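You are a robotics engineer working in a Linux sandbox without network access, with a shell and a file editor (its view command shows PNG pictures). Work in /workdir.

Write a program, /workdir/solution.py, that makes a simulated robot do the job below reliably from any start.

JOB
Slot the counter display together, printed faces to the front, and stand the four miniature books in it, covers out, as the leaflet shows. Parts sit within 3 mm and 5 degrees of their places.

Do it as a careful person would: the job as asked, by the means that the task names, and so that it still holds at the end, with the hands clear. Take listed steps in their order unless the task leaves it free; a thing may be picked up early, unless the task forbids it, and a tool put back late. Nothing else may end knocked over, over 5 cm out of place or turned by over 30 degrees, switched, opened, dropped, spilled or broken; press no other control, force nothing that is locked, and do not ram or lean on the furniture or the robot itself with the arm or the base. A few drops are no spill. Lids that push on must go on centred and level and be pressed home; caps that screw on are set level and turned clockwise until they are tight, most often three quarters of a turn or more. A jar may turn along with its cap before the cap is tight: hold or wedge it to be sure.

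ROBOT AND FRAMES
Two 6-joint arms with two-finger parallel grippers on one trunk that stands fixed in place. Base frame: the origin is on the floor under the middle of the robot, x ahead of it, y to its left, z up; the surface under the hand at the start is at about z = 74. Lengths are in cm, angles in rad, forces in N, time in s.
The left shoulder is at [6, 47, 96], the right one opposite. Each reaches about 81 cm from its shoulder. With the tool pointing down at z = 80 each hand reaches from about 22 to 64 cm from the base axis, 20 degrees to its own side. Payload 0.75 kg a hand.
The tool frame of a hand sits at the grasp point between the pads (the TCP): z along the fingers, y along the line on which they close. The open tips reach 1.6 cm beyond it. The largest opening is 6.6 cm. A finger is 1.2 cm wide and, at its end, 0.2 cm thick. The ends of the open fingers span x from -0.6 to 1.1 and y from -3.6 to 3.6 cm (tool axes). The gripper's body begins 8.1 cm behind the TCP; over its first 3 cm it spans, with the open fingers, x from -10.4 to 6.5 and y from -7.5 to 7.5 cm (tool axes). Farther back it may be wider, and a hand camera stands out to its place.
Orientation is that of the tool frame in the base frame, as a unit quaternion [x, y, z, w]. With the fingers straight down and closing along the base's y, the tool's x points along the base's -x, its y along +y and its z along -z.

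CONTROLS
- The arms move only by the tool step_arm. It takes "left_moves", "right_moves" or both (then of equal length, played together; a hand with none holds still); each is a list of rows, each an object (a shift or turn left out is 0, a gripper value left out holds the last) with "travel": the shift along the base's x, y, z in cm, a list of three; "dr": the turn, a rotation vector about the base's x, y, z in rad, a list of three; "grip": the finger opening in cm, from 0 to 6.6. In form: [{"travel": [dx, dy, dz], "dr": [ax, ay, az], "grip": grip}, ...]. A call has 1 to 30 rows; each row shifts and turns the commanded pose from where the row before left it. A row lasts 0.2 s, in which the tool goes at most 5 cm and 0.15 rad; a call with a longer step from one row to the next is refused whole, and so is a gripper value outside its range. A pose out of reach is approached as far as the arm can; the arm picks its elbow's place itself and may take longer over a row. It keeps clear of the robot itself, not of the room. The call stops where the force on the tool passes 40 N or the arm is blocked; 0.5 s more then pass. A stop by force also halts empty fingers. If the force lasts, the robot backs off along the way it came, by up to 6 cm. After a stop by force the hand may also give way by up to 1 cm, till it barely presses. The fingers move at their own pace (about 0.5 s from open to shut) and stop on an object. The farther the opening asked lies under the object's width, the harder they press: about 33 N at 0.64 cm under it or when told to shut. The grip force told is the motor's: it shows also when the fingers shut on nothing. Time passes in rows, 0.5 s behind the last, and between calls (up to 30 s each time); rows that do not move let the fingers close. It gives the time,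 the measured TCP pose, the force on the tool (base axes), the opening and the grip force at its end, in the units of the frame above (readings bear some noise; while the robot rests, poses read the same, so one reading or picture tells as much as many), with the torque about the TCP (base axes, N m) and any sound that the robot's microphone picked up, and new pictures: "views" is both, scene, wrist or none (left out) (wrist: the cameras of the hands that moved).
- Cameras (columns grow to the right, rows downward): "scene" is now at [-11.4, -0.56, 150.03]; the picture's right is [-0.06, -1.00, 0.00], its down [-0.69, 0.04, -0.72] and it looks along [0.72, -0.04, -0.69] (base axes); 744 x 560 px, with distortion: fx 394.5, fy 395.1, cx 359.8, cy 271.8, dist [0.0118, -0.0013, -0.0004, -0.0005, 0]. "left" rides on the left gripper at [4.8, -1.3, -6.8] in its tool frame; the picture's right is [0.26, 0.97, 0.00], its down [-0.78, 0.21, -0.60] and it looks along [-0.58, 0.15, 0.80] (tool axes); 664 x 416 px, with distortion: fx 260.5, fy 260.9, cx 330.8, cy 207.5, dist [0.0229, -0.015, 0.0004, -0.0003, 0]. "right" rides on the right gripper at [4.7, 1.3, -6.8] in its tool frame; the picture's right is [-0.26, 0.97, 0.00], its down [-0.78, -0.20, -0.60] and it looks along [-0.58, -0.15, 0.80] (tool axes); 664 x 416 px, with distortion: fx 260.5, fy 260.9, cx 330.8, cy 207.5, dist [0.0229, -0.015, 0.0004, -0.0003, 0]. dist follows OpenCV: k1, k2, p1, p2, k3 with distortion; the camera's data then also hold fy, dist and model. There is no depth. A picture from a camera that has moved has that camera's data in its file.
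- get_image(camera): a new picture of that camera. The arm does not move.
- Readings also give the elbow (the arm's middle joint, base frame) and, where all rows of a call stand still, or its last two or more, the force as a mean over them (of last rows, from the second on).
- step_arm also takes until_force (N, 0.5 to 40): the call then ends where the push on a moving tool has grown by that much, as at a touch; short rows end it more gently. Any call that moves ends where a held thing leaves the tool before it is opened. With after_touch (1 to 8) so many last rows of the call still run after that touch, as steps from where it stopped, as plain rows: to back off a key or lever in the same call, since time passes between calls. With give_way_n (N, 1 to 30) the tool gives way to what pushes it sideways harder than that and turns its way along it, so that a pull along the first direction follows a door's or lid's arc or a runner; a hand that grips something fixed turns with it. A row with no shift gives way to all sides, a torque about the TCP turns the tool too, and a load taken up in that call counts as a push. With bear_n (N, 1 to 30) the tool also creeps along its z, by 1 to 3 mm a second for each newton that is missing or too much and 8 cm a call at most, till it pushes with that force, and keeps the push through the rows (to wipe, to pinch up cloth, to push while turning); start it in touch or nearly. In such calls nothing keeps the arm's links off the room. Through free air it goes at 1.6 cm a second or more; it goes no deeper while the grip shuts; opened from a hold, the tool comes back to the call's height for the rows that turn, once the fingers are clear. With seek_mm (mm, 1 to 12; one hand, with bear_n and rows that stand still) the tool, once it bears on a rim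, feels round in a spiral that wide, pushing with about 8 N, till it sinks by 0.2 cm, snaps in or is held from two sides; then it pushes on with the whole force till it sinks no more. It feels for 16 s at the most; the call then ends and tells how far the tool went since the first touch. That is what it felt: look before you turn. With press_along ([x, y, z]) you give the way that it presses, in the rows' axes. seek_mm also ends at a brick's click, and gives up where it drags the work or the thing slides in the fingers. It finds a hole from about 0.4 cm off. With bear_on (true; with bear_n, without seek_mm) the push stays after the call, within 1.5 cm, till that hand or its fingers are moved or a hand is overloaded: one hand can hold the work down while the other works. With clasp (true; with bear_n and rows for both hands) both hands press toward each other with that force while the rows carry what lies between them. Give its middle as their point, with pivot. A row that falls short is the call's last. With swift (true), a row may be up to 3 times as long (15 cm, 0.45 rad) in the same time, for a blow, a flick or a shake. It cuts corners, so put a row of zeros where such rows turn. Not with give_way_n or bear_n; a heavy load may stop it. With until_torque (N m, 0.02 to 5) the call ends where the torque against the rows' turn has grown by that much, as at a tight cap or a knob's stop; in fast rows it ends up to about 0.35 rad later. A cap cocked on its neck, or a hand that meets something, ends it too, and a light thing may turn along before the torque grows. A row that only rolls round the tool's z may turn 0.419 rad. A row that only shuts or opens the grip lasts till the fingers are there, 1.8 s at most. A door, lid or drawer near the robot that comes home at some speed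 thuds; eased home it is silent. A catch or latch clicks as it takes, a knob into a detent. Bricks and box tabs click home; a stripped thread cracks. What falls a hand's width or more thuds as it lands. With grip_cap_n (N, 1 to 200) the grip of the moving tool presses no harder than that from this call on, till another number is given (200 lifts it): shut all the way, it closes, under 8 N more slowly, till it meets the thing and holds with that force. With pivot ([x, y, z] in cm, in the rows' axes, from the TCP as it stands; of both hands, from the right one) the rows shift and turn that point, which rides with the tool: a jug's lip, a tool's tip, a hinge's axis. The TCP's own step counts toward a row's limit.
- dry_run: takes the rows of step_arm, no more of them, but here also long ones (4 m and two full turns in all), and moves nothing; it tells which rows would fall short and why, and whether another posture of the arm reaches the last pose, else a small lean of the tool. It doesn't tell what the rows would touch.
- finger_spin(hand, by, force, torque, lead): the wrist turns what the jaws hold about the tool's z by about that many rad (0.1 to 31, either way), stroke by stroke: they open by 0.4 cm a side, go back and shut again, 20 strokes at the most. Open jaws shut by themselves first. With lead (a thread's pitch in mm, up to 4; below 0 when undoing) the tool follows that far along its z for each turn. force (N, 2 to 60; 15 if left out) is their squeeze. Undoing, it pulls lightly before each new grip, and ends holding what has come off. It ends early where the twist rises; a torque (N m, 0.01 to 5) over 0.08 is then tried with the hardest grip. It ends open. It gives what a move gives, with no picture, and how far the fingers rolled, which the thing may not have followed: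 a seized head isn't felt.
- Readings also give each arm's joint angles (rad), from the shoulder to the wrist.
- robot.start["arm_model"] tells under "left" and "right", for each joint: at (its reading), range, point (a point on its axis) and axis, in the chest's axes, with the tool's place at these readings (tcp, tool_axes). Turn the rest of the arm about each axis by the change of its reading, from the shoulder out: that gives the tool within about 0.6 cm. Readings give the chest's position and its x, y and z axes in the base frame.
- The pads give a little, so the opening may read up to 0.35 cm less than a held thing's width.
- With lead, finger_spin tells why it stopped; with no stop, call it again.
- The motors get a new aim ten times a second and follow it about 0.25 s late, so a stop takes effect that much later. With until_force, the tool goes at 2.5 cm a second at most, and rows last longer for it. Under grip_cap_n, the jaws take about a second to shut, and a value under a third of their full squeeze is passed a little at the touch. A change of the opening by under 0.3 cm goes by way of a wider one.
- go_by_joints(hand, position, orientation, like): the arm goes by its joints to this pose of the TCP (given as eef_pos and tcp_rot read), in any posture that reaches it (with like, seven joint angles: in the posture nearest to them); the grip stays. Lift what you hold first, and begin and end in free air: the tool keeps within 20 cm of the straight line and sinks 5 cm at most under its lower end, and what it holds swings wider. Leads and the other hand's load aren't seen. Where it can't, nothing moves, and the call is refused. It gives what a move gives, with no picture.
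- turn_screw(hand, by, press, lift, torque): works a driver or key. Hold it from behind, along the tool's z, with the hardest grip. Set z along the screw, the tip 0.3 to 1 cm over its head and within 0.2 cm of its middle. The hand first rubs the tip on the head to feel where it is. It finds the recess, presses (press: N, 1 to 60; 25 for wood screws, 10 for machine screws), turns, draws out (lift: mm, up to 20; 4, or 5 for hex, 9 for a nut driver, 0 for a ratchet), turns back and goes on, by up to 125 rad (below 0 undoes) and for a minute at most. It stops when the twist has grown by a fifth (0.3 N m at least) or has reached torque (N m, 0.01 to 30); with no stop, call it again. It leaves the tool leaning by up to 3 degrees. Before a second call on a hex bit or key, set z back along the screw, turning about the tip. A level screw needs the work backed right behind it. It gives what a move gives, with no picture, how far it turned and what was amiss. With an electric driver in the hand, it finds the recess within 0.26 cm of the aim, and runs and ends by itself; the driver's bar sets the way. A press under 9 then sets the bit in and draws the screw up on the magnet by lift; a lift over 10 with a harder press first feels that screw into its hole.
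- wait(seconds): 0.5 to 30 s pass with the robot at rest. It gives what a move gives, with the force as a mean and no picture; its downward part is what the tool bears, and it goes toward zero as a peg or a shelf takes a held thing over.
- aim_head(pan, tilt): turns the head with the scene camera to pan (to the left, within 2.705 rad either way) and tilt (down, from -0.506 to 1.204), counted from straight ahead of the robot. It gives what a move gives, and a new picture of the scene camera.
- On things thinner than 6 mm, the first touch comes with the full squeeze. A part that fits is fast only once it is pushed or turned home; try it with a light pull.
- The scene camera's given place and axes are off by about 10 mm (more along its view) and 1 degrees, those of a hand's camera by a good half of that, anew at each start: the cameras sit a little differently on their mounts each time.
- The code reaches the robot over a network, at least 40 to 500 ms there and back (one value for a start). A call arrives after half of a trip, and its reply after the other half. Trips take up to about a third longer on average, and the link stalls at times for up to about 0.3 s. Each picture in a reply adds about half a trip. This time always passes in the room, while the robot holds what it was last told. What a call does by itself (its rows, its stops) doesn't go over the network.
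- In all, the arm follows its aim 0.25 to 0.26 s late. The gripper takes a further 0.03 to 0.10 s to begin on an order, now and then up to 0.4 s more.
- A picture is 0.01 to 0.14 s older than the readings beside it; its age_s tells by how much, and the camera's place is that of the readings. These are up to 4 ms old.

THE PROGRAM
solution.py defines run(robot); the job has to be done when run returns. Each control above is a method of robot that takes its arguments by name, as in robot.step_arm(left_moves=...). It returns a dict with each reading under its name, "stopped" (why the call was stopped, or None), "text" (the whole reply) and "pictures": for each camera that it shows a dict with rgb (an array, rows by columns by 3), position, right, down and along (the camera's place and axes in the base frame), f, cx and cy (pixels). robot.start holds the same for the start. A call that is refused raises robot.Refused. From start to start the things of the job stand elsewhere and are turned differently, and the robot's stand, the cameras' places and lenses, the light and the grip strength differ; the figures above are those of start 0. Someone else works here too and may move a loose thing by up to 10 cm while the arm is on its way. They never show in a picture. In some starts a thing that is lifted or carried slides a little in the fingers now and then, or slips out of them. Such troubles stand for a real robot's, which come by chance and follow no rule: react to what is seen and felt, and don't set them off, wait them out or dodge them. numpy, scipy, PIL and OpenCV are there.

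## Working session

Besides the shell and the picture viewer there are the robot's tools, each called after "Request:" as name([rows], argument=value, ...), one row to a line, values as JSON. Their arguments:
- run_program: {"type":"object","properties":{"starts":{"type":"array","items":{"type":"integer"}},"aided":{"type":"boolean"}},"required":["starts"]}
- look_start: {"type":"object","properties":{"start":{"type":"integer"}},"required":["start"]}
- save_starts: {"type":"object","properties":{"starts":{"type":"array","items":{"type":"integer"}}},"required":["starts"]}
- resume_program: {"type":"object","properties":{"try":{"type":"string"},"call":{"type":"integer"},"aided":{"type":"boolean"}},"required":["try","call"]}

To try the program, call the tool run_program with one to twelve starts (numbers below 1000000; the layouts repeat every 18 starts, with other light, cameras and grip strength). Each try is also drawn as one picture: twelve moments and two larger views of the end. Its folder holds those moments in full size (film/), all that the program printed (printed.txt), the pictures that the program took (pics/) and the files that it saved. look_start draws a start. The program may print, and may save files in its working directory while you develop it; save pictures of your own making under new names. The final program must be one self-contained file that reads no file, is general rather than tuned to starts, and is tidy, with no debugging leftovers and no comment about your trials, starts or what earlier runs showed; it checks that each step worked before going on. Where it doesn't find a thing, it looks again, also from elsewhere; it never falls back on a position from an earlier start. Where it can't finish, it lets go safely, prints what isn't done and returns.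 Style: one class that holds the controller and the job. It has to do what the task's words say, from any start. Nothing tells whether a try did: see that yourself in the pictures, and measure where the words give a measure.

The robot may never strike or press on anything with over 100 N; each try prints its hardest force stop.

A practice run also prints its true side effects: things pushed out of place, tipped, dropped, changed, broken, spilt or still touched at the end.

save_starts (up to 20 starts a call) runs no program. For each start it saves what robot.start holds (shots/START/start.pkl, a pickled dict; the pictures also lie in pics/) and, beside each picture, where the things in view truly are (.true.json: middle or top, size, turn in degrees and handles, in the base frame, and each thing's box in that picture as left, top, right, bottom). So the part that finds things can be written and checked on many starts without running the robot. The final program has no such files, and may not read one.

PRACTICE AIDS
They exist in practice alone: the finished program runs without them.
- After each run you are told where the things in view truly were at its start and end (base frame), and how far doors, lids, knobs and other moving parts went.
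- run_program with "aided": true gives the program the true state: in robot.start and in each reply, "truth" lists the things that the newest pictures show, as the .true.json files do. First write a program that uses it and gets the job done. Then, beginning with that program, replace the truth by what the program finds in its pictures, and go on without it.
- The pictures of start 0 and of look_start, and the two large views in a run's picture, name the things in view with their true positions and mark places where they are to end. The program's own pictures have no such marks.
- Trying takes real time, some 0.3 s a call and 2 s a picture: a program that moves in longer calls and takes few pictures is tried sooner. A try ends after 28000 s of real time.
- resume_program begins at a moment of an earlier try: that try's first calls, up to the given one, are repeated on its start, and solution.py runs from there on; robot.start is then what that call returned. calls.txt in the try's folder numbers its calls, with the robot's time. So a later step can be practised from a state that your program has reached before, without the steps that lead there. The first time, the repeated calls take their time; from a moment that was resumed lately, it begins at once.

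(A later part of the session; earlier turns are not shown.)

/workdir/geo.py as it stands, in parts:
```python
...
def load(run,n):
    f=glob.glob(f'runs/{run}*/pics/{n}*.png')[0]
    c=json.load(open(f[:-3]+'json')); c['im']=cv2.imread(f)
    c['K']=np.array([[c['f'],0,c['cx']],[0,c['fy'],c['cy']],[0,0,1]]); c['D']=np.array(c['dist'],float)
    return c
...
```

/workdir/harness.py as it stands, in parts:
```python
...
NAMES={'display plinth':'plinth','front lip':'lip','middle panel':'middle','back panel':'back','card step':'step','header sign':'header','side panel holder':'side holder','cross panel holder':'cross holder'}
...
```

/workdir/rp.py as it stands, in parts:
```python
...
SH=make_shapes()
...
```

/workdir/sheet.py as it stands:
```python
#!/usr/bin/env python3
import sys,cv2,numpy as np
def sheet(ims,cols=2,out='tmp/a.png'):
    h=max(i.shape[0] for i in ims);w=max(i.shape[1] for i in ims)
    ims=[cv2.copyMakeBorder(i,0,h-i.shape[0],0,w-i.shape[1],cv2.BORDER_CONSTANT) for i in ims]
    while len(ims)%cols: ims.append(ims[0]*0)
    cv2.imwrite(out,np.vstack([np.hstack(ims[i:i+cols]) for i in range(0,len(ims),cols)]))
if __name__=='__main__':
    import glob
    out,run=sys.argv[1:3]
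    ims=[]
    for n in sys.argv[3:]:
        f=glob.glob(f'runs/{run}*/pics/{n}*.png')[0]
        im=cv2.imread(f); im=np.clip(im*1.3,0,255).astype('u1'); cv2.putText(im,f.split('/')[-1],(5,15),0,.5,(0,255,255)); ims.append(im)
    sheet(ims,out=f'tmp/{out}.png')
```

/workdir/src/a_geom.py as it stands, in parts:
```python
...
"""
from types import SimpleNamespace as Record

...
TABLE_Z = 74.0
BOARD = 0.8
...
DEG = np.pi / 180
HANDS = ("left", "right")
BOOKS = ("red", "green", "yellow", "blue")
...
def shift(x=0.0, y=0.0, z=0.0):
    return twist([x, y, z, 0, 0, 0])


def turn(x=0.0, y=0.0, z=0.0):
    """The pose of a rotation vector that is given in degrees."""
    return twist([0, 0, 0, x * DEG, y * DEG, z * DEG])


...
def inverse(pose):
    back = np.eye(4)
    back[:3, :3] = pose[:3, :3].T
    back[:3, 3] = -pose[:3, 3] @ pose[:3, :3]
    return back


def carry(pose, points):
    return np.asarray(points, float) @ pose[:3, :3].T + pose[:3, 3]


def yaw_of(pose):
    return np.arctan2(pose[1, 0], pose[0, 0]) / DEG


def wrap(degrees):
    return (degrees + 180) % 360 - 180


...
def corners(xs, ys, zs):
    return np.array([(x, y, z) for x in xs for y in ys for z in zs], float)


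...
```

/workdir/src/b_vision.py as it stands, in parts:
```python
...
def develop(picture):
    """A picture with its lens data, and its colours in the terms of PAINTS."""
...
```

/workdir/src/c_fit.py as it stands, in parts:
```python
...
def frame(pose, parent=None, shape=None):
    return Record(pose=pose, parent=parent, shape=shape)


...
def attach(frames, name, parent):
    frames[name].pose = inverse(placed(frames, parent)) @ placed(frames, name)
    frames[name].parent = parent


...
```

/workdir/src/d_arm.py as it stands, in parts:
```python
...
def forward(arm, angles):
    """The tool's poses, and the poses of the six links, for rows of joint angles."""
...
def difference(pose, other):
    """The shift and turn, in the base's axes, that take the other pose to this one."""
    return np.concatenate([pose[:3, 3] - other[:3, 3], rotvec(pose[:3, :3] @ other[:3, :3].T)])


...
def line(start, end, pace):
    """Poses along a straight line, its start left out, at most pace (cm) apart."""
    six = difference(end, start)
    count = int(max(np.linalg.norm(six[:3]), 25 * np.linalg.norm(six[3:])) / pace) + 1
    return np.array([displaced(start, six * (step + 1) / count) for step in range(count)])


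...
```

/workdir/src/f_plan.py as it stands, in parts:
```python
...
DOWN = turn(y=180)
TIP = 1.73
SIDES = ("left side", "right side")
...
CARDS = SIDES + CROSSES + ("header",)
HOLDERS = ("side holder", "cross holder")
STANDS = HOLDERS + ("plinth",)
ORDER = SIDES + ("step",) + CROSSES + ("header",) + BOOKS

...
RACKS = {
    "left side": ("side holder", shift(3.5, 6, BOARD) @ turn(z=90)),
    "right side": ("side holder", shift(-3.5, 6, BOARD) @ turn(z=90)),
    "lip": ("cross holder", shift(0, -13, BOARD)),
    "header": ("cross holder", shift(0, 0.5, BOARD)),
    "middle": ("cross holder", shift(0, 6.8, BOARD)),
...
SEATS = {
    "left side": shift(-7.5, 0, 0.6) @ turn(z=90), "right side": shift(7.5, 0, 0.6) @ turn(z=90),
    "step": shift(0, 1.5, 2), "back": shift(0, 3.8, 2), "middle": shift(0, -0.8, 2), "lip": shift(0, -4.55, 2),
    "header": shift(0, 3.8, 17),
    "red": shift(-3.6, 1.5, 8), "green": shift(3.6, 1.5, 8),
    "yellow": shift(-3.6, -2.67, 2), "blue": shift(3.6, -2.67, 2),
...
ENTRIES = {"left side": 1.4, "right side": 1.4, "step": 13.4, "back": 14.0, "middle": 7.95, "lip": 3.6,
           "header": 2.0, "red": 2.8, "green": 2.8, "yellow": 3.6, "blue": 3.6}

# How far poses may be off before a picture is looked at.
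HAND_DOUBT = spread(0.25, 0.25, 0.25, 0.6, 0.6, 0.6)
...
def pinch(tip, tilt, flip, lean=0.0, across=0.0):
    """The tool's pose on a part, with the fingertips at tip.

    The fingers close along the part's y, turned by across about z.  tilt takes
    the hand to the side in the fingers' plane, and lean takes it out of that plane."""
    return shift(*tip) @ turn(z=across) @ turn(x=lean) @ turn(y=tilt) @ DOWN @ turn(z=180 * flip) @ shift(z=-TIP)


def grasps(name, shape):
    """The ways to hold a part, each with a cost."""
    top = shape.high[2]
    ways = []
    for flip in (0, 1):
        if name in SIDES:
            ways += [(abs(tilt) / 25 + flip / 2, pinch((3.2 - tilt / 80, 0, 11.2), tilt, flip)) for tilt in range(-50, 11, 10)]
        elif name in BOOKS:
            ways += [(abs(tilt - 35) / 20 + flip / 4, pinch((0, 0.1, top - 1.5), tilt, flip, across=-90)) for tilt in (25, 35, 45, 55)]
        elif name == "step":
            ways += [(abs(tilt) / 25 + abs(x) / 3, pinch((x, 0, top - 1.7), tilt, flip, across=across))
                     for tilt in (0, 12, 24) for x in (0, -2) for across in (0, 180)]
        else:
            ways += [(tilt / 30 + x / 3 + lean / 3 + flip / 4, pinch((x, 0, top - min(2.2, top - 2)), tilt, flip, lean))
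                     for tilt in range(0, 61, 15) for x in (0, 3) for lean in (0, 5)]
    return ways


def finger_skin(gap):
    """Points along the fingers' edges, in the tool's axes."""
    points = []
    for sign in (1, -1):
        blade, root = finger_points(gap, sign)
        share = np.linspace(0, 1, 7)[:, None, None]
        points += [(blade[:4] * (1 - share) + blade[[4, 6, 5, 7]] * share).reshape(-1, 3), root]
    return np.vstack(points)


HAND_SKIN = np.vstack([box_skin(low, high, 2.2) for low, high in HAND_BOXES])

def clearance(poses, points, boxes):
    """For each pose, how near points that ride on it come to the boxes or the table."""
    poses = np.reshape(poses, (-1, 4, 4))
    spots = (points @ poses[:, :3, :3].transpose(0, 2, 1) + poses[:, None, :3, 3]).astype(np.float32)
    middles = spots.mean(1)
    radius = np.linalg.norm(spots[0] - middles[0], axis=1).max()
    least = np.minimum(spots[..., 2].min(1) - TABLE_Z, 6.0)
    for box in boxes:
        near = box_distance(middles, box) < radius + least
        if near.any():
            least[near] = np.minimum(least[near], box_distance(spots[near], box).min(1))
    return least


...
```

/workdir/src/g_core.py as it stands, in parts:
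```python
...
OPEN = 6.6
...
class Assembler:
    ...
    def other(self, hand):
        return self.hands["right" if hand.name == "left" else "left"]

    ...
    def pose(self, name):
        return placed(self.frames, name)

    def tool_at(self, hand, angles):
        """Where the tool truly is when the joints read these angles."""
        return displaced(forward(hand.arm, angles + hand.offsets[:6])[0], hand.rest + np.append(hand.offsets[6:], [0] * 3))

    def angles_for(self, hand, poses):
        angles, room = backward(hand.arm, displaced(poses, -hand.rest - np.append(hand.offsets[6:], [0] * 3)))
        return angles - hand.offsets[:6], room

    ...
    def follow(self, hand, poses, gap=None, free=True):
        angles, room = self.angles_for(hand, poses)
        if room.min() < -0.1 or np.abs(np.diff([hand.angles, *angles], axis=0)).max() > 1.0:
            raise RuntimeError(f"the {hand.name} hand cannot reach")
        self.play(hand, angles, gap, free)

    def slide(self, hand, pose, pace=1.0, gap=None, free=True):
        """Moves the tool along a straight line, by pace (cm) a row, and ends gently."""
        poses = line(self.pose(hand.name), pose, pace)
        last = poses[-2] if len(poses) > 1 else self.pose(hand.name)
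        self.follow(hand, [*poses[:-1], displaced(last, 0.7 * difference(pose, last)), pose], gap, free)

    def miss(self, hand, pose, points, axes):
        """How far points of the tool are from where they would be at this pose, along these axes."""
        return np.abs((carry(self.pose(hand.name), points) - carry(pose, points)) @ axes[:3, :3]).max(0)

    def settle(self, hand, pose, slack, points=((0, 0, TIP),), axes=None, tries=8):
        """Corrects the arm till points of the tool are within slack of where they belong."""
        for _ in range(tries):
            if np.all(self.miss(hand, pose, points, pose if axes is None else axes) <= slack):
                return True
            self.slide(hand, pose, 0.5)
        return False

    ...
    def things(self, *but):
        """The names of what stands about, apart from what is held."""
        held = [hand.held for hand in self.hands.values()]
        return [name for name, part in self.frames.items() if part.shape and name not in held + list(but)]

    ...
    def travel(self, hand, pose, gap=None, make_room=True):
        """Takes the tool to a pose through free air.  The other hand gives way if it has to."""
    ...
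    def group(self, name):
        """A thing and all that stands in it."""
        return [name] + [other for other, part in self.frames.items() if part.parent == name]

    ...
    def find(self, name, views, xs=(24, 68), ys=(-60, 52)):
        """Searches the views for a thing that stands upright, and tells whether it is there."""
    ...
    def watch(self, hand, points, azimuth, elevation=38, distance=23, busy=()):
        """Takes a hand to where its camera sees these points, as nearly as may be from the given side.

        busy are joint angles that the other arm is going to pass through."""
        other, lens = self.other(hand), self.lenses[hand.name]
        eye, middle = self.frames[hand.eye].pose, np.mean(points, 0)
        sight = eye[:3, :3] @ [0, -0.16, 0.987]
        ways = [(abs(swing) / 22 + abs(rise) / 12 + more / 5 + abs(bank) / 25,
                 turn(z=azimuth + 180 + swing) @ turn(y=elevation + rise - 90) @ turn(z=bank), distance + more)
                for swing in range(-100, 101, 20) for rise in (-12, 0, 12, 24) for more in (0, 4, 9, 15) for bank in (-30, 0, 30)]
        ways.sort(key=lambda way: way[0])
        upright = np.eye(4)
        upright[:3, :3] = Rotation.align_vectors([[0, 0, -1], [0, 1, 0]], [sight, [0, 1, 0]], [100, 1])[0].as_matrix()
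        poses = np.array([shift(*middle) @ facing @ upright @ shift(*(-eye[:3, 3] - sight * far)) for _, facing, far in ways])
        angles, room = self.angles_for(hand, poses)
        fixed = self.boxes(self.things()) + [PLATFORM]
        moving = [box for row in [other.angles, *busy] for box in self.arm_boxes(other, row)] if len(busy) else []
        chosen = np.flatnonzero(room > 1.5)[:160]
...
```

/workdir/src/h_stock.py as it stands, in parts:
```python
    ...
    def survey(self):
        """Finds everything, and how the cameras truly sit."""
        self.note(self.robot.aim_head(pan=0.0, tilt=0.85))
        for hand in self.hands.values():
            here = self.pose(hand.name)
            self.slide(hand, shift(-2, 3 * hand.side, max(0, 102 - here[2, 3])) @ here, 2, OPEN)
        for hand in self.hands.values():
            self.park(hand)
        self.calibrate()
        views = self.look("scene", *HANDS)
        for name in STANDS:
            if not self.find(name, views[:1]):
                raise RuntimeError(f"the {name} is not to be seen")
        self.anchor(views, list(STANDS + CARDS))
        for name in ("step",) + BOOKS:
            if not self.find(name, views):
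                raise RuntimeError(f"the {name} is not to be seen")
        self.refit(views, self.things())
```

```bash
cd /workdir && python3 - <<'E'
s=open('src/h_stock.py').read()
s=s.replace('''            if not self.find(name, views[:1]):''','''            if not self.find(name, views[:1], ys=RANGES[name]):''')
open('src/h_stock.py','w').write(s)
s=open('src/f_plan.py').read()
s=s.replace('''HOLDERS = ("side holder", "cross holder")
STANDS = HOLDERS + ("plinth",)
''','''HOLDERS = ("cross holder", "side holder")
STANDS = HOLDERS + ("plinth",)
RANGES = {"cross holder": (-60, 0), "side holder": (-5, 52), "plinth": (-40, 40)}
''')
s=s.replace('''def clearance(poses, points, boxes):
    """For each pose, how near points that ride on it come to the boxes or the table."""''','''def clearance(poses, points, boxes, floor=TABLE_Z):
    """For each pose, how near points that ride on it come to the boxes or the floor."""''')
s=s.replace("spots[..., 2].min(1) - TABLE_Z, 6.0)","spots[..., 2].min(1) - floor, 6.0)")
open('src/f_plan.py','w').write(s)
E
cat > src/i_take.py <<'E'

    # ------------------------------------------------------------ taking and letting go

    def hand_room(self, hand, poses, gap, boxes):
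        """How far the arm is from its limits, and the hand from the boxes, at poses of the tool."""
        angles, room = self.angles_for(hand, poses)
        forearm = np.linspace(hand.arm.points[2], hand.arm.points[4], 8)
        return room, np.minimum.reduce([clearance(poses, HAND_SKIN, boxes) - 0.7, clearance(poses, finger_skin(gap), boxes),
                                        clearance(forward(hand.arm, angles)[1][2], forearm, boxes) - 4])

    def choose(self, hand, name, goal, entry):
        """The cost and the pose of the best grasp for taking a part and setting it down at the goal."""
        part, boxes = self.pose(name), self.boxes(self.things(name))
        best = np.inf, None
        for cost, grasp in sorted(grasps(name, self.shapes[name]), key=lambda way: way[0]):
            if cost >= best[0]:
                break
            for place, rise, gap in ((part, 3, OPENINGS[name][0]), (goal, entry + 1.5, OPENINGS[name][1])):
                poses = np.array([place @ grasp, shift(z=rise) @ place @ grasp, place @ grasp @ shift(z=-APPROACH)])
                room, clear = (values.min() for values in self.hand_room(hand, poses, gap, boxes))
                cost += max(3 - room, 0) + 4 * max(1 - clear, 0) + (100 if room < 0.3 or clear < 0.1 else 0)
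            best = min(best, (cost, grasp), key=lambda way: way[0])
        return best

    def expect(self, name, *cameras):
        if not self.inspect(name, *cameras):
            raise RuntimeError(f"the {name} is not where it was")

    def reach(self, hand, name, grasp, gap, depth, slack):
        """Brings the open fingers to a grasp on a thing, looking on the way.

        depth is how far before the grasp the fingertips pass the thing's outside."""
        self.travel(hand, self.pose(name) @ grasp @ shift(z=-APPROACH), gap)
        for back in (APPROACH, depth + 0.7):
            self.slide(hand, self.pose(name) @ grasp @ shift(z=-back))
            self.expect(name, hand.name, "scene")
        self.settle(hand, self.pose(name) @ grasp @ shift(z=-depth - 0.7), slack)
        self.slide(hand, self.pose(name) @ grasp, 0.6, free=False)

    def take(self, hand, name, grasp):
        """Grasps a part and lifts it out of its place."""
        shape = self.shapes[name]
        width = np.abs(grasp[:3, 1]) @ (shape.high - shape.low) if name not in CARDS else 0.3
        depth = min((shape.high[2] - carry(grasp, [0, 0, TIP])[2]) / -grasp[2, 2], 4.3)
        self.reach(hand, name, grasp, OPENINGS[name][0], depth, (0.2, 0.12, 0.3))
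        self.set_gap(hand, 0.0)
        if not width - 0.25 - 0.05 * width < hand.gap < width + 0.3:
            self.let_go(hand, OPENINGS[name][0])
            raise RuntimeError(f"the fingers missed the {name}")
        hand.held = name
        self.frames[hand.hold].pose = shift(z=TIP - 0.3)
        self.frames[name].parent = hand.hold
        self.frames[name].pose = inverse(grasp @ self.frames[hand.hold].pose)
        self.slide(hand, self.tool_for(hand, self.pose(name) @ shift(z=3)), 0.6)

    def tool_for(self, hand, pose):
        """The pose of the tool that puts the held part at this pose."""
        return pose @ inverse(self.pose(hand.held)) @ self.pose(hand.name)

    def let_go(self, hand, gap, parent=None):
        """Opens the fingers and draws them back."""
        self.relax(hand)
        if hand.held:
            attach(self.frames, hand.held, parent)
        hand.held = None
        self.set_gap(hand, gap)
        self.slide(hand, self.pose(hand.name) @ shift(z=-APPROACH), 1.0, free=False)

    def put(self, hand, name, goal):
        """Stands the held step or book at a free place."""
        self.travel(hand, self.tool_for(hand, shift(z=3) @ goal))
        self.expect(name, hand.name, "scene")
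        self.settle(hand, self.tool_for(hand, shift(z=1) @ goal), 0.25)
        self.slide(hand, self.tool_for(hand, shift(z=-0.15) @ goal), 0.4, free=False)
        self.let_go(hand, OPEN)
        self.frames[name].pose = shift(*self.pose(name)[:2, 3], goal[2, 3]) @ turn(z=yaw_of(self.pose(name)))

    # ------------------------------------------------------------ the plinth

    def plinth_room(self, poses, *but):
        boxes = self.boxes(self.things(*self.group("plinth"), *but))
        return clearance(poses, self.shapes["plinth"].rim, boxes, 0)

    def work_place(self):
        """Where the plinth is best worked on: near, between the holders, and facing the left arm."""
        spots = corners([37.5, 39, 40.5], np.arange(-22, 16, 0.5), [TABLE_Z])
        poses = np.array([shift(*spot) @ turn(z=WORK_YAW) for spot in spots])
        merit = np.minimum(self.plinth_room(poses, "step"), 3.5) - np.abs(spots - [37.5, -2, TABLE_Z]) @ [0.3, 0.12, 0]
        return poses[np.argmax(merit)]

    def plinth_path(self, goal):
        """The roomiest of a few ways to push the plinth over the table to the goal."""
        start = self.pose("plinth")
        x, y, yaw = *start[:2, 3], yaw_of(start)
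        paths = []
        for stops in ([(*goal[:2, 3], yaw)], [(x, goal[1, 3], yaw), (*goal[:2, 3], yaw)], [], [(x, goal[1, 3], yaw_of(goal))]):
            poses = [start] + [shift(a, b, TABLE_Z) @ turn(z=angle) for a, b, angle in stops] + [goal]
            path = np.vstack([line(a, b, 1.0) for a, b in zip(poses, poses[1:])])
            room = self.plinth_room(path, "step")
            paths.append((np.maximum(2 - room, 0).dot(np.maximum(2 - room, 0)) + 0.02 * len(path), path))
        return min(paths, key=lambda entry: entry[0])[1]

    def shelve_step(self):
        """Takes the step out of the plinth's way, to a free place on the cross panels' holder."""
        hand, holder = self.hands["right"], self.pose("cross holder")
        goals = [holder @ shift(0, -6.5, BOARD) @ turn(z=half) for half in (0, 180)]
        (cost, grasp), goal = min(((self.choose(hand, "step", goal, 1.5), goal) for goal in goals), key=lambda way: way[0][0])
        if cost > 100:
            raise RuntimeError("the step cannot be grasped")
        self.take(hand, "step", grasp)
        self.put(hand, "step", self.pose("cross holder") @ inverse(holder) @ goal)

    def drag(self, path):
        """Pinches an end of the plinth, one fingertip in its slot, and takes it along the path as far as the arm can."""
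        start, boxes, gap = self.pose("plinth"), self.boxes(self.things("plinth")), 2.9
        best = (0, None)
        for hand, end, along, tilt, across in product(self.hands.values(), (1, -1), (0, -4, 4), (0, -20, 20), (90, -90)):
            grasp = pinch((end * (7.6 + gap / 2), along, 1.5), tilt, 0, across=across)
            poses = np.array([start @ grasp @ shift(z=-APPROACH), start @ grasp, *(path @ grasp)])
            angles, room = self.angles_for(hand, poses)
            able = (room > 1.5) & (np.abs(np.diff(angles, axis=0, prepend=angles[:1])).max(1) < 1)
            cost = abs(along) / 2 + abs(tilt) / 4
            if np.append(able, False).argmin() - 2 - cost + 10 > best[0]:
                able &= self.hand_room(hand, poses, gap, boxes)[1] > 0.8
                count = np.append(able, False).argmin() - 2
                merit = count - cost + 10 * (count == len(path))
                if count > 0 and merit > best[0]:
                    best = merit, (hand, grasp, count)
        if best[1] is None:
            raise RuntimeError("the plinth cannot be reached")
        hand, grasp, count = best[1]
        self.reach(hand, "plinth", grasp, gap, 0.5, (0.4, 0.07, 0.2))
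        self.set_gap(hand, 0.0)
        if 1.9 < hand.gap < 2.6 and np.abs(difference(self.pose("plinth"), start)[:3]).max() < 1.5:
            moves = path[:count] @ inverse(self.pose("plinth"))
            self.follow(hand, shift(z=0.1) @ moves @ self.pose(hand.name), free=False)
            self.frames["plinth"].pose = path[count - 1]
        self.let_go(hand, 2.7)
        self.expect("plinth", hand.name, "scene")

    def set_plinth(self):
        """Brings the plinth to where both hands reach all of it."""
        for _ in range(6):
            goal = self.work_place()
            off = difference(goal, self.pose("plinth"))
            if np.hypot(*off[:2]) < 1.5 and abs(off[5]) < 6 * DEG:
                return
            path = self.plinth_path(goal)
            if clearance(path, self.shapes["plinth"].rim, self.boxes(["step"]), 0).min() < 3:
                self.shelve_step()
            else:
                self.drag(path)
        raise RuntimeError("the plinth does not come to its place")
E
python3 - <<'E'
s=open('/workdir/src/f_plan.py').read()
s=s.replace('''# How far poses may be off''','''# The fingers' opening for taking each part, and for letting it go.
OPENINGS = {**dict.fromkeys(CARDS, (2.4, 2.2)), **dict.fromkeys(BOOKS, (6.6, 6.1)), "step": (6.4, 5.2)}
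APPROACH = 6.0
WORK_YAW = -135

# How far poses may be off''')
open('/workdir/src/f_plan.py','w').write(s)
s=open('/workdir/src/a_geom.py').read()
s=s.replace("from types import","from itertools import product\nfrom types import")
open('/workdir/src/a_geom.py','w').write(s)
E
cat > mock.py <<'E'
"""kinematic dry run of the plan on the true layouts"""
exec(open('/workdir/rp.py').read().split("if __name__")[0])
def truth_frames(things):
    fr={}
    for t in things:
        n=t['name']
        if 'book' in n: k=n.split()[0]; yaw=t['yaw']+90
        elif n in NAMES and NAMES[n] in STANDS+('step',): k=NAMES[n]; yaw=t['yaw']
        else: continue
        fr[k]=frame(shift(*t['centre'])@turn(z=yaw)@shift(z=-t['size'][2]/2),None,SH[k])
    for c,(h,p) in RACKS.items(): fr[c]=frame(p,h,SH[c])
    return fr
class Mock(Assembler):
    def __init__(s,n):
        d=pickle.load(open(f'/workdir/shots/{n}/start.pkl','rb'))
        super().__init__(Record(start=d)); s.rows=0; s.out=[]
        s.frames.update(truth_frames(json.load(open(f'/workdir/shots/{n}/pics/000_scene.true.json'))['things']))
        s.votes=dict.fromkeys(s.votes,9.)
        for h in s.hands.values():
            v=develop(d['pictures'][h.name]); s.lenses[h.name]=Record(size=v.size,focal=v.focal,centre=v.centre,dist=v.dist)
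            s.play(h,s.angles_for(h,shift(32,38*h.side,101)@turn(z=-62*h.side)@turn(y=-33)@DOWN)[0])
    def play(s,h,path,gap=None,free=True):
        s.rows+=len(path)+3; h.angles=path[-1]; h.gap=h.gap if gap is None else gap; s.frames[h.name].pose=s.tool_at(h,h.angles)[0]
    def relax(s,h): pass
    def set_gap(s,h,g): h.gap=g if g>0 else s.width
    def inspect(s,name,*c,**k):
        s.width=2.3 if name=='plinth' else 4 if name=='step' else 5.6 if name in BOOKS else .25; return True
    def choose(s,hand,name,*a):
        c,g=super().choose(hand,name,*a); s.last='%s:%.1f'%(name[:5],c); return c,g
    def take(s,hand,name,g):
        s.out.append('%s t%.0f'%(s.last,np.arccos(-g[2,2])/DEG)); super().take(hand,name,g)
    def drag(s,path):
        y=yaw_of(s.pose('plinth')); super().drag(path); s.out.append('drag %.0f r%.1f'%(wrap(yaw_of(s.pose('plinth'))-y),s.plinth_room(path).min()))
if __name__=='__main__':
    import traceback
    for n in map(int,sys.argv[2:] or range(18)):
        m=Mock(n); t=time.time()
        try: exec(sys.argv[1])
        except RuntimeError as e: m.out.append('FAIL %s @%s'%(e,[f.name for f in traceback.extract_tb(e.__traceback__)][2:]))
        print(n,m.pose('plinth')[:2,3],'%.0fs %.0fcpu'%(m.rows*.2,time.time()-t),' | '.join(m.out))
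E
python3 mock.py "m.set_plinth()"
```

```text
0 [37.5 -3. ] 38s 1cpu step:0.0 t0 | drag 53 r2.7
1 [43.45  3.35] 19s 1cpu FAIL the left hand cannot reach @['set_plinth', 'drag', 'drag', 'let_go', 'slide', 'follow']
2 [37.5  0. ] 51s 2cpu step:0.0 t0 | drag 122 r2.5
3 [ 37.5 -11. ] 46s 2cpu step:0.0 t0 | drag -111 r3.6
4 [ 37.5 -11.5] 19s 1cpu drag 52 r3.6
5 [37.5 -7.5] 35s 2cpu drag -125 r2.3 | drag -32 r3.1
6 [37.5 -2. ] 19s 1cpu drag -74 r4.5
7 [37.5 -6.5] 36s 1cpu step:0.0 t0 | drag -21 r3.7
8 [37.5 -2. ] 17s 1cpu drag -48 r3.1
9 [37.5 -1.5] 19s 1cpu drag 77 r3.5
10 [37.5  0. ] 15s 0cpu drag 4 r2.9
11 [37.5 -2.5] 15s 0cpu drag 22 r3.7
12 [39.41 -1.61] 23s 1cpu FAIL the left hand cannot reach @['set_plinth', 'drag', 'drag', 'let_go', 'slide', 'follow']
13 [37.5  5. ] 49s 2cpu step:0.0 t0 | drag -128 r2.7
14 [37.5  2.5] 20s 0cpu drag 44 r1.2
15 [37.5 -2. ] 24s 1cpu drag 132 r3.0
16 [37.5 -2. ] 45s 3cpu step:0.0 t0 | drag -72 r1.6
17 [37.5 -2.5] 28s 2cpu drag -41 r3.6 | drag -32 r3.6
```

```bash
cd /workdir && python3 - <<'E'
s=open('src/i_take.py').read()
s=s.replace('''            poses = np.array([start @ grasp @ shift(z=-APPROACH), start @ grasp, *(path @ grasp)])
            angles, room = self.angles_for(hand, poses)
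            able = (room > 1.5) & (np.abs(np.diff(angles, axis=0, prepend=angles[:1])).max(1) < 1)
            cost = abs(along) / 2 + abs(tilt) / 4
            if np.append(able, False).argmin() - 2 - cost + 10 > best[0]:
                able &= self.hand_room(hand, poses, gap, boxes)[1] > 0.8
                count = np.append(able, False).argmin() - 2
''','''            poses = np.array([start, *path]) @ grasp
            angles, room = self.angles_for(hand, poses)
            able = ((np.minimum(room, self.angles_for(hand, poses @ shift(z=-APPROACH))[1]) > 1.5)
                    & (np.abs(np.diff(angles, axis=0, prepend=angles[:1])).max(1) < 1))
            cost = abs(along) / 2 + abs(tilt) / 4
            if np.append(able, False).argmin() - cost + 10 > best[0]:
                able &= self.hand_room(hand, poses, gap, boxes)[1] > 0.8
                count = np.append(able, False).argmin() - 1
''')
open('src/i_take.py','w').write(s)
E
cat > src/j_fit.py <<'E'

    # ------------------------------------------------------------ fitting the parts in

    def seat(self, name):
        return self.pose("plinth") @ SEATS[name]

    def worker(self, name):
        return self.hands["left" if name in SIDES + BOOKS else "right"]

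    def stand_by(self, hand, name, grasp):
        """Takes the other hand to where it sees a part go into its seat."""
        seat, entry = self.seat(name), ENTRIES[name]
        tools = [shift(z=rise) @ seat @ grasp @ shift(z=-back) for rise, back in ((0, 0), (entry + 2, 0), (0, APPROACH))]
        wide = min(self.shapes[name].high[0], 7.5)
        points = carry(seat, corners(np.linspace(-wide, wide, 5), [0], np.linspace(entry * 0.4, entry + 3, 3)))
        azimuth = yaw_of(self.pose("plinth")) - (90 if hand.name == "right" else 0)
        self.watch(self.other(hand), points, azimuth, busy=self.angles_for(hand, np.array(tools))[0])

    def foot(self, hand):
        """The two ends of the held part's foot, in the tool's axes."""
        wide = min(self.shapes[hand.held].high[0], 7.5)
        return carry(inverse(self.pose(hand.name)) @ self.pose(hand.held), [(-wide, 0, 0), (wide, 0, 0)])

    def offsets(self, name):
        """How far the two ends of a part's foot are from their places, in the seat's axes."""
        wide = min(self.shapes[name].high[0], 7.5)
        ends = np.array([(-wide, 0, 0), (wide, 0, 0)])
        return carry(inverse(self.seat(name)) @ self.pose(name), ends) - ends

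    def line_up(self, hand, offset, slack):
        """Brings the held part to this offset from its seat, as both hands' cameras see it."""
        name = hand.held
        for _ in range(4):
            goal = self.tool_for(hand, self.seat(name) @ offset)
            self.settle(hand, goal, slack, self.foot(hand), self.seat(name))
            self.expect(name, *HANDS)
            if np.all(self.miss(hand, self.tool_for(hand, self.seat(name) @ offset), self.foot(hand), self.seat(name)) < 1.3 * np.array(slack)):
                return

    def push(self, hand, offset):
        self.slide(hand, self.tool_for(hand, self.seat(hand.held) @ offset), 0.25, free=False)
        self.expect(hand.held, *HANDS)

    def fetch(self, name):
        """Takes a part and holds it over its seat."""
        hand = self.worker(name)
        cost, grasp = self.choose(hand, name, self.seat(name), ENTRIES[name])
        if cost > 100:
            raise RuntimeError(f"the {name} cannot be grasped")
        self.stand_by(hand, name, grasp)
        self.take(hand, name, grasp)
        self.travel(hand, self.tool_for(hand, self.seat(name) @ shift(z=ENTRIES[name] + 2)))
        self.expect(name, *HANDS)
        return hand
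E
cat > m1.py <<'E'
m.set_plinth(); m.out=[]
for name in ORDER:
    try:
        hand=m.fetch(name)
    except RuntimeError as e:
        m.out.append('FAIL %s %s'%(name,e))
        for h in m.hands.values(): h.held=None
    else:
        o=m.other(hand); cam=inverse(m.seat(name))@m.pose(o.eye)
        if len(sys.argv)>2: print(name,'cam',cam[:3,3],m.pose(o.name)[:3,3])
        m.slide(hand,m.tool_for(hand,m.seat(name))); m.let_go(hand,OPENINGS[name][1],'plinth')
    m.frames[name].parent='plinth'; m.frames[name].pose=SEATS[name]
E
python3 mock.py "exec(open('/workdir/m1.py').read())"
```

```text
0 [37.5 -3. ] 38s 8cpu FAIL left side the right hand finds no place to look from | FAIL right side the right hand finds no place to look from | FAIL step the left hand finds no place to look from | FAIL back the left hand finds no place to look from | FAIL middle the middle cannot be grasped | FAIL lip the left hand finds no place to look from | FAIL header the left hand finds no place to look from | FAIL red the right hand finds no place to look from | FAIL green the right hand finds no place to look from | FAIL yellow the right hand finds no place to look from | FAIL blue the right hand finds no place to look from
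1 [37.5  3.5] 38s 7cpu FAIL left side the right hand finds no place to look from | FAIL right side the right hand finds no place to look from | FAIL step the step cannot be grasped | FAIL back the left hand finds no place to look from | FAIL middle the middle cannot be grasped | FAIL lip the left hand finds no place to look from | FAIL header the left hand finds no place to look from | FAIL red the right hand finds no place to look from | FAIL green the right hand finds no place to look from | FAIL yellow the right hand finds no place to look from | FAIL blue the right hand finds no place to look from
2 [38.17  0.19] 50s 7cpu FAIL left side the right hand finds no place to look from | FAIL right side the right hand finds no place to look from | FAIL step the step cannot be grasped | FAIL back the left hand finds no place to look from | FAIL middle the middle cannot be grasped | FAIL lip the left hand finds no place to look from | FAIL header the left hand finds no place to look from | FAIL red the red cannot be grasped | FAIL green the right hand finds no place to look from | FAIL yellow the right hand finds no place to look from | FAIL blue the right hand finds no place to look from
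3 [ 37.5 -11. ] 46s 8cpu FAIL left side the right hand finds no place to look from | FAIL right side the right hand finds no place to look from | FAIL step the left hand finds no place to look from | FAIL back the left hand finds no place to look from | FAIL middle the middle cannot be grasped | FAIL lip the left hand finds no place to look from | FAIL header the left hand finds no place to look from | FAIL red the red cannot be grasped | FAIL green the right hand finds no place to look from | FAIL yellow the right hand finds no place to look from | FAIL blue the right hand finds no place to look from
4 [ 37.5 -11.5] 19s 9cpu FAIL left side the right hand finds no place to look from | FAIL right side the right hand finds no place to look from | FAIL step the left hand finds no place to look from | FAIL back the back cannot be grasped | FAIL middle the middle cannot be grasped | FAIL lip the left hand finds no place to look from | FAIL header the left hand finds no place to look from | FAIL red the right hand finds no place to look from | FAIL green the right hand finds no place to look from | FAIL yellow the right hand finds no place to look from | FAIL blue the right hand finds no place to look from
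5 [37.5 -7.5] 35s 8cpu FAIL left side the right hand finds no place to look from | FAIL right side the right hand finds no place to look from | FAIL step the left hand finds no place to look from | FAIL back the left hand finds no place to look from | FAIL middle the middle cannot be grasped | FAIL lip the left hand finds no place to look from | FAIL header the left hand finds no place to look from | FAIL red the right hand finds no place to look from | FAIL green the right hand finds no place to look from | FAIL yellow the right hand finds no place to look from | FAIL blue the right hand finds no place to look from
6 [37.5 -2. ] 19s 7cpu FAIL left side the right hand finds no place to look from | FAIL right side the right hand finds no place to look from | FAIL step the left hand finds no place to look from | FAIL back the left hand finds no place to look from | FAIL middle the middle cannot be grasped | FAIL lip the left hand finds no place to look from | FAIL header the left hand finds no place to look from | FAIL red the right hand finds no place to look from | FAIL green the right hand finds no place to look from | FAIL yellow the right hand finds no place to look from | FAIL blue the right hand finds no place to look from
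7 [37.5 -6.5] 36s 7cpu FAIL left side the right hand finds no place to look from | FAIL right side the right hand finds no place to look from | FAIL step the left hand finds no place to look from | FAIL back the left hand finds no place to look from | FAIL middle the middle cannot be grasped | FAIL lip the left hand finds no place to look from | FAIL header the left hand finds no place to look from | FAIL red the right hand finds no place to look from | FAIL green the right hand finds no place to look from | FAIL yellow the right hand finds no place to look from | FAIL blue the right hand finds no place to look from
8 [37.5 -2. ] 17s 8cpu FAIL left side the right hand finds no place to look from | FAIL right side the right hand finds no place to look from | FAIL step the left hand finds no place to look from | FAIL back the back cannot be grasped | FAIL middle the middle cannot be grasped | FAIL lip the left hand finds no place to look from | FAIL header the left hand finds no place to look from | FAIL red the right hand finds no place to look from | FAIL green the right hand finds no place to look from | FAIL yellow the right hand finds no place to look from | FAIL blue the right hand finds no place to look from
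9 [37.5 -1.5] 19s 6cpu FAIL left side the right hand finds no place to look from | FAIL right side the right hand finds no place to look from | FAIL step the left hand finds no place to look from | FAIL back the left hand finds no place to look from | FAIL middle the middle cannot be grasped | FAIL lip the left hand finds no place to look from | FAIL header the left hand finds no place to look from | FAIL red the right hand finds no place to look from | FAIL green the right hand finds no place to look from | FAIL yellow the right hand finds no place to look from | FAIL blue the right hand finds no place to look from
10 [37.5  0. ] 15s 6cpu FAIL left side the right hand finds no place to look from | FAIL right side the right hand finds no place to look from | FAIL step the left hand finds no place to look from | FAIL back the left hand finds no place to look from | FAIL middle the middle cannot be grasped | FAIL lip the left hand finds no place to look from | FAIL header the left hand finds no place to look from | FAIL red the right hand finds no place to look from | FAIL green the green cannot be grasped | FAIL yellow the right hand finds no place to look from | FAIL blue the right hand finds no place to look from
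11 [37.5 -2.5] 15s 6cpu FAIL left side the right hand finds no place to look from | FAIL right side the right hand finds no place to look from | FAIL step the left hand finds no place to look from | FAIL back the left hand finds no place to look from | FAIL middle the middle cannot be grasped | FAIL lip the left hand finds no place to look from | FAIL header the left hand finds no place to look from | FAIL red the right hand finds no place to look from | FAIL green the right hand finds no place to look from | FAIL yellow the right hand finds no place to look from | FAIL blue the right hand finds no place to look from
12 [37.5 -2. ] 42s 6cpu FAIL left side the right hand finds no place to look from | FAIL right side the right hand finds no place to look from | FAIL step the left hand finds no place to look from | FAIL back the left hand finds no place to look from | FAIL middle the middle cannot be grasped | FAIL lip the left hand finds no place to look from | FAIL header the left hand finds no place to look from | FAIL red the right hand finds no place to look from | FAIL green the right hand finds no place to look from | FAIL yellow the right hand finds no place to look from | FAIL blue the right hand finds no place to look from
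13 [37.5  5. ] 49s 6cpu FAIL left side the right hand finds no place to look from | FAIL right side the right hand finds no place to look from | FAIL step the step cannot be grasped | FAIL back the left hand finds no place to look from | FAIL middle the middle cannot be grasped | FAIL lip the left hand finds no place to look from | FAIL header the left hand finds no place to look from | FAIL red the right hand finds no place to look from | FAIL green the right hand finds no place to look from | FAIL yellow the right hand finds no place to look from | FAIL blue the right hand finds no place to look from
14 [37.5  2.5] 20s 5cpu FAIL left side the right hand finds no place to look from | FAIL right side the right hand finds no place to look from | FAIL step the step cannot be grasped | FAIL back the left hand finds no place to look from | FAIL middle the middle cannot be grasped | FAIL lip the left hand finds no place to look from | FAIL header the left hand finds no place to look from | FAIL red the right hand finds no place to look from | FAIL green the right hand finds no place to look from | FAIL yellow the right hand finds no place to look from | FAIL blue the right hand finds no place to look from
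15 [37.5 -2. ] 24s 6cpu FAIL left side the right hand finds no place to look from | FAIL right side the right hand finds no place to look from | FAIL step the left hand finds no place to look from | FAIL back the left hand finds no place to look from | FAIL middle the middle cannot be grasped | FAIL lip the left hand finds no place to look from | FAIL header the left hand finds no place to look from | FAIL red the right hand finds no place to look from | FAIL green the right hand finds no place to look from | FAIL yellow the right hand finds no place to look from | FAIL blue the right hand finds no place to look from
16 [37.5 -2. ] 45s 7cpu FAIL left side the right hand finds no place to look from | FAIL right side the right hand finds no place to look from | FAIL step the left hand finds no place to look from | FAIL back the left hand finds no place to look from | FAIL middle the middle cannot be grasped | FAIL lip the left hand finds no place to look from | FAIL header the left hand finds no place to look from | FAIL red the right hand finds no place to look from | FAIL green the right hand finds no place to look from | FAIL yellow the right hand finds no place to look from | FAIL blue the right hand finds no place to look from
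17 [37.5 -2.5] 28s 8cpu FAIL left side the right hand finds no place to look from | FAIL right side the right hand finds no place to look from | FAIL step the left hand finds no place to look from | FAIL back the left hand finds no place to look from | FAIL middle the middle cannot be grasped | FAIL lip the left hand finds no place to look from | FAIL header the left hand finds no place to look from | FAIL red the right hand finds no place to look from | FAIL green the right hand finds no place to look from | FAIL yellow the right hand finds no place to look from | FAIL blue the right hand finds no place to look from
```

```bash
cd /workdir && sed -i 's/spots\[..., 2\].min(1) - floor, 6.0)/spots[..., 2].min(1) - floor, 7.5)/' src/f_plan.py && python3 mock.py "exec(open('/workdir/m1.py').read())" 0 | cut -c1-400
```

```text
left side cam [ 20.97 -12.15  14.32] [ 47.27 -13.37  86.34]
right side cam [  7.23 -20.    19.1 ] [ 26.49 -21.13  89.53]
step cam [  0.02 -21.28  27.49] [28.44  5.62 99.35]
back cam [  0.02 -24.26  23.13] [28.9   6.07 96.58]
lip cam [  0.03 -25.21  23.72] [21.82 13.13 95.56]
header cam [-18.43 -10.66  19.51] [ 43.51   7.93 106.37]
red cam [19.99 -7.31 20.08] [28.48 -7.69 97.91]
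green cam [18.12 -0.04 17.62] [ 28.5  -14.49  95.45]
yellow cam [25.22 -0.05 23.72] [ 25.62 -11.46  95.55]
blue cam [18.13 -0.03 18.18] [ 25.55 -11.55  90.01]
0 [37.5 -3. ] 292s 26cpu left :0.8 t20 | right:1.2 t30 | step:2.8 t0 | back:2.0 t30 | FAIL middle the middle cannot be grasped | lip:4.9 t5 | heade:0.8 t15 | red:2.0 t35 | green:4.2 t35 | yello:2.5 t35 | blue:2.5 t35
```

```bash
cd /workdir && python3 - <<'E'
s=open('src/f_plan.py').read()
a=s.index('def grasps('); b=s.index('def finger_skin')
s=s[:a]+'''def grasps(name, shape):
    """The ways to hold a part, each with a cost."""
    top = shape.high[2]
    if name in SIDES:
        ways = [(abs(tilt) / 25, (3.2 - tilt / 80, 0, 11.2), tilt, 0, 0) for tilt in range(-50, 11, 10)]
    elif name in BOOKS:
        ways = [(abs(tilt - 35) / 20, (0, 0.1, top - 1.5), tilt, 0, -90) for tilt in (25, 30, 35, 45, 55)]
    elif name == "step":
        ways = [(tilt / 25 + abs(x) / 3, (x, 0, top - 1.6), tilt, 0, 0) for tilt in (0, 10, 20, 30) for x in (0, -2, -4)]
    else:
        depth = {"back": 2.2, "header": 2.2, "middle": 1.4, "lip": 1.5}[name]
        ways = [(tilt / 30 + abs(x) / 3 + lean / 3, (x, 0, top - depth), tilt, lean, 0)
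                for tilt in (0, 10, 20, 30, 45, 60) for x in (0, -3, 3, 6) for lean in (0, 5)]
    return [(cost + flip / 3, pinch(tip, tilt, flip, lean, across)) for cost, tip, tilt, lean, across in ways for flip in (0, 1)]


'''+s[b:]
s=s.replace("APPROACH = 6.0\n","APPROACH = 5.0\n")
s=s.replace('''# The fingers' opening''','''# How high over its seat a part may be let go, where the hand has no room lower down.
DROPS = {"middle": 1.5}

# The fingers' opening''')
open('src/f_plan.py','w').write(s)
s=open('src/i_take.py').read()
a=s.index('    def choose('); b=s.index('    def expect')
s=s[:a]+'''    def choose(self, hand, name, goal, entry):
        """The cost and the pose of the best grasp for taking a part and setting it down at the goal.

        The step's ends are alike, so its own axes may be turned round for this."""
        boxes = self.boxes(self.things(name))
        best = np.inf, None, None
        for (cost, grasp), half in product(sorted(grasps(name, self.shapes[name]), key=lambda way: way[0]),
                                           (0, 180) if name == "step" else (0,)):
            part = self.pose(name) @ turn(z=half)
            for place, rise, gap in ((part, 3, OPENINGS[name][0]), (goal, entry + 1.5, OPENINGS[name][1])):
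                if cost < best[0]:
                    poses = np.array([place @ grasp, shift(z=rise) @ place @ grasp, place @ grasp @ shift(z=-APPROACH)])
                    room, clear = (values.min() for values in self.hand_room(hand, poses, gap, boxes))
                    cost += max(3 - room, 0) + 4 * max(1 - clear, 0) + (100 if room < 0.3 or clear < 0.1 else 0)
            best = min(best, (cost, grasp, half), key=lambda way: way[0])
        self.frames[name].pose = self.frames[name].pose @ turn(z=best[2])
        return best[:2]

'''+s[b:]
a=s.index('        hand, holder = self.hands["right"]'); b=s.index('    def drag')
s=s[:a]+'''        hand, shelf = self.hands["right"], shift(0, -6.5, BOARD)
        cost, grasp = self.choose(hand, "step", self.pose("cross holder") @ shelf, 1.5)
        if cost > 100:
            raise RuntimeError("the step cannot be grasped")
        self.take(hand, "step", grasp)
        self.put(hand, "step", self.pose("cross holder") @ shelf)

'''+s[b:]
s=s.replace("clearance(poses, HAND_SKIN, boxes) - 0.7","clearance(poses, HAND_SKIN, boxes) - 0.3")
s=s.replace("corners([37.5, 39, 40.5]","corners([36, 37.5, 39]").replace("np.abs(spots - [37.5, -2, TABLE_Z]) @ [0.3, 0.12, 0]","np.abs(spots - [36, -6, TABLE_Z]) @ [0.3, 0.3, 0]").replace('"step"), 3.5)','"step"), 2.8)')
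open('src/i_take.py','w').write(s)
s=open('src/j_fit.py').read()
s=s.replace("self.choose(hand, name, self.seat(name), ENTRIES[name])","self.choose(hand, name, self.seat(name) @ shift(z=DROPS.get(name, 0)), ENTRIES[name])")
open('src/j_fit.py','w').write(s)
s=open('src/g_core.py').read()
s=s.replace("abs(bank) / 25,","abs(bank) / 150,").replace("for bank in (-30, 0, 30)]","for bank in range(-160, 161, 40)]")
s=s.replace("[:160]","[:500]")
open('src/g_core.py','w').write(s)
E
cat > m2.py <<'E'
m.set_plinth(); m.out=[]
for name in ORDER:
    hand=m.worker(name); goal=m.seat(name)@shift(z=DROPS.get(name,0))
    c,g=m.choose(hand,name,goal,ENTRIES[name])
    if c>3.5:
        boxes=m.boxes(m.things(name)); o=[]
        for place,rise,gap in((m.pose(name),3,OPENINGS[name][0]),(goal,ENTRIES[name]+1.5,OPENINGS[name][1])):
            o+=[v.min() for v in m.hand_room(hand,np.array([place@g,shift(z=rise)@place@g,place@g@shift(z=-APPROACH)]),gap,boxes)]
        m.out.append('%s %.0f t%.0f %s'%(name[:4],c,np.arccos(-g[2,2])/DEG,' '.join('%.1f'%x for x in o)))
    m.frames[name].parent='plinth'; m.frames[name].pose=SEATS[name]
E
python3 mock.py "exec(open('/workdir/m2.py').read())" | cut -c1-260
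```

```text
0 [36. -5.] 37s 7cpu lip 5 t5 8.8 0.9 5.6 0.3 | gree 4 t35 6.8 0.5 7.6 0.5
1 [36.   1.5] 38s 7cpu back 5 t45 1.1 3.5 3.7 3.5 | lip 5 t11 9.3 0.9 4.7 0.2 | gree 4 t25 2.1 2.2 9.7 0.5 | yell 4 t25 3.7 2.3 7.5 0.3
2 [36.36 -0.4 ] 49s 8cpu lip 5 t5 10.2 0.9 2.2 0.3 | red 107 t25 13.1 -0.1 9.5 0.6
3 [ 36. -10.] 45s 6cpu lip 5 t5 5.9 0.9 4.7 0.3 | red 109 t25 -2.8 2.0 2.0 0.6
4 [ 36. -10.] 18s 7cpu back 107 t5 -1.5 3.5 3.4 3.5 | lip 5 t5 9.3 0.9 4.7 0.3
5 [36. -7.] 35s 7cpu lip 5 t5 7.0 0.9 5.3 0.3 | gree 5 t25 18.1 0.6 2.4 0.5
6 [36. -6.] 19s 5cpu lip 5 t5 8.3 0.9 5.4 0.3
7 [36. -6.] 36s 6cpu lip 5 t5 4.8 0.9 5.4 0.3
8 [36. -6.] 42s 8cpu back 107 t30 -1.2 3.5 9.7 3.5 | lip 5 t5 10.2 0.9 5.4 0.3 | yell 4 t25 5.3 3.5 10.6 0.3
9 [36.  -2.5] 19s 5cpu lip 5 t5 7.1 0.9 4.5 0.3
10 [36. -1.] 15s 6cpu back 6 t45 0.9 3.5 2.6 3.5 | lip 5 t5 10.9 0.9 3.2 0.3 | gree 106 t35 19.6 0.1 9.6 0.5
11 [36. -6.] 15s 5cpu lip 5 t5 12.3 0.9 5.4 0.3
12 [36. -5.] 43s 7cpu lip 5 t5 8.0 0.9 5.6 0.3 | gree 4 t35 11.4 0.6 7.6 0.5
13 [42.6  9.1] 91s 3cpu step:0.0 t0 | step:0.0 t0 | step:0.0 t0 | step:0.0 t0 | step:0.0 t0 | step:0.0 t0 | FAIL the plinth does not come to its place @['<module>', 'set_plinth']
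14 [36. -6.] 16s 6cpu lip 8 t5 11.6 0.3 6.0 0.3
15 [36. -5.] 24s 4cpu lip 5 t5 8.6 0.9 5.6 0.3 | red 6 t25 4.5 0.2 6.1 0.6
16 [36. -2.] 44s 6cpu lip 5 t5 9.2 0.9 4.1 0.3
17 [52.5 -5. ] 2s 2cpu FAIL the right hand finds no free way @['<module>', 'set_plinth', 'drag', 'drag', 'reach', 'travel']
```

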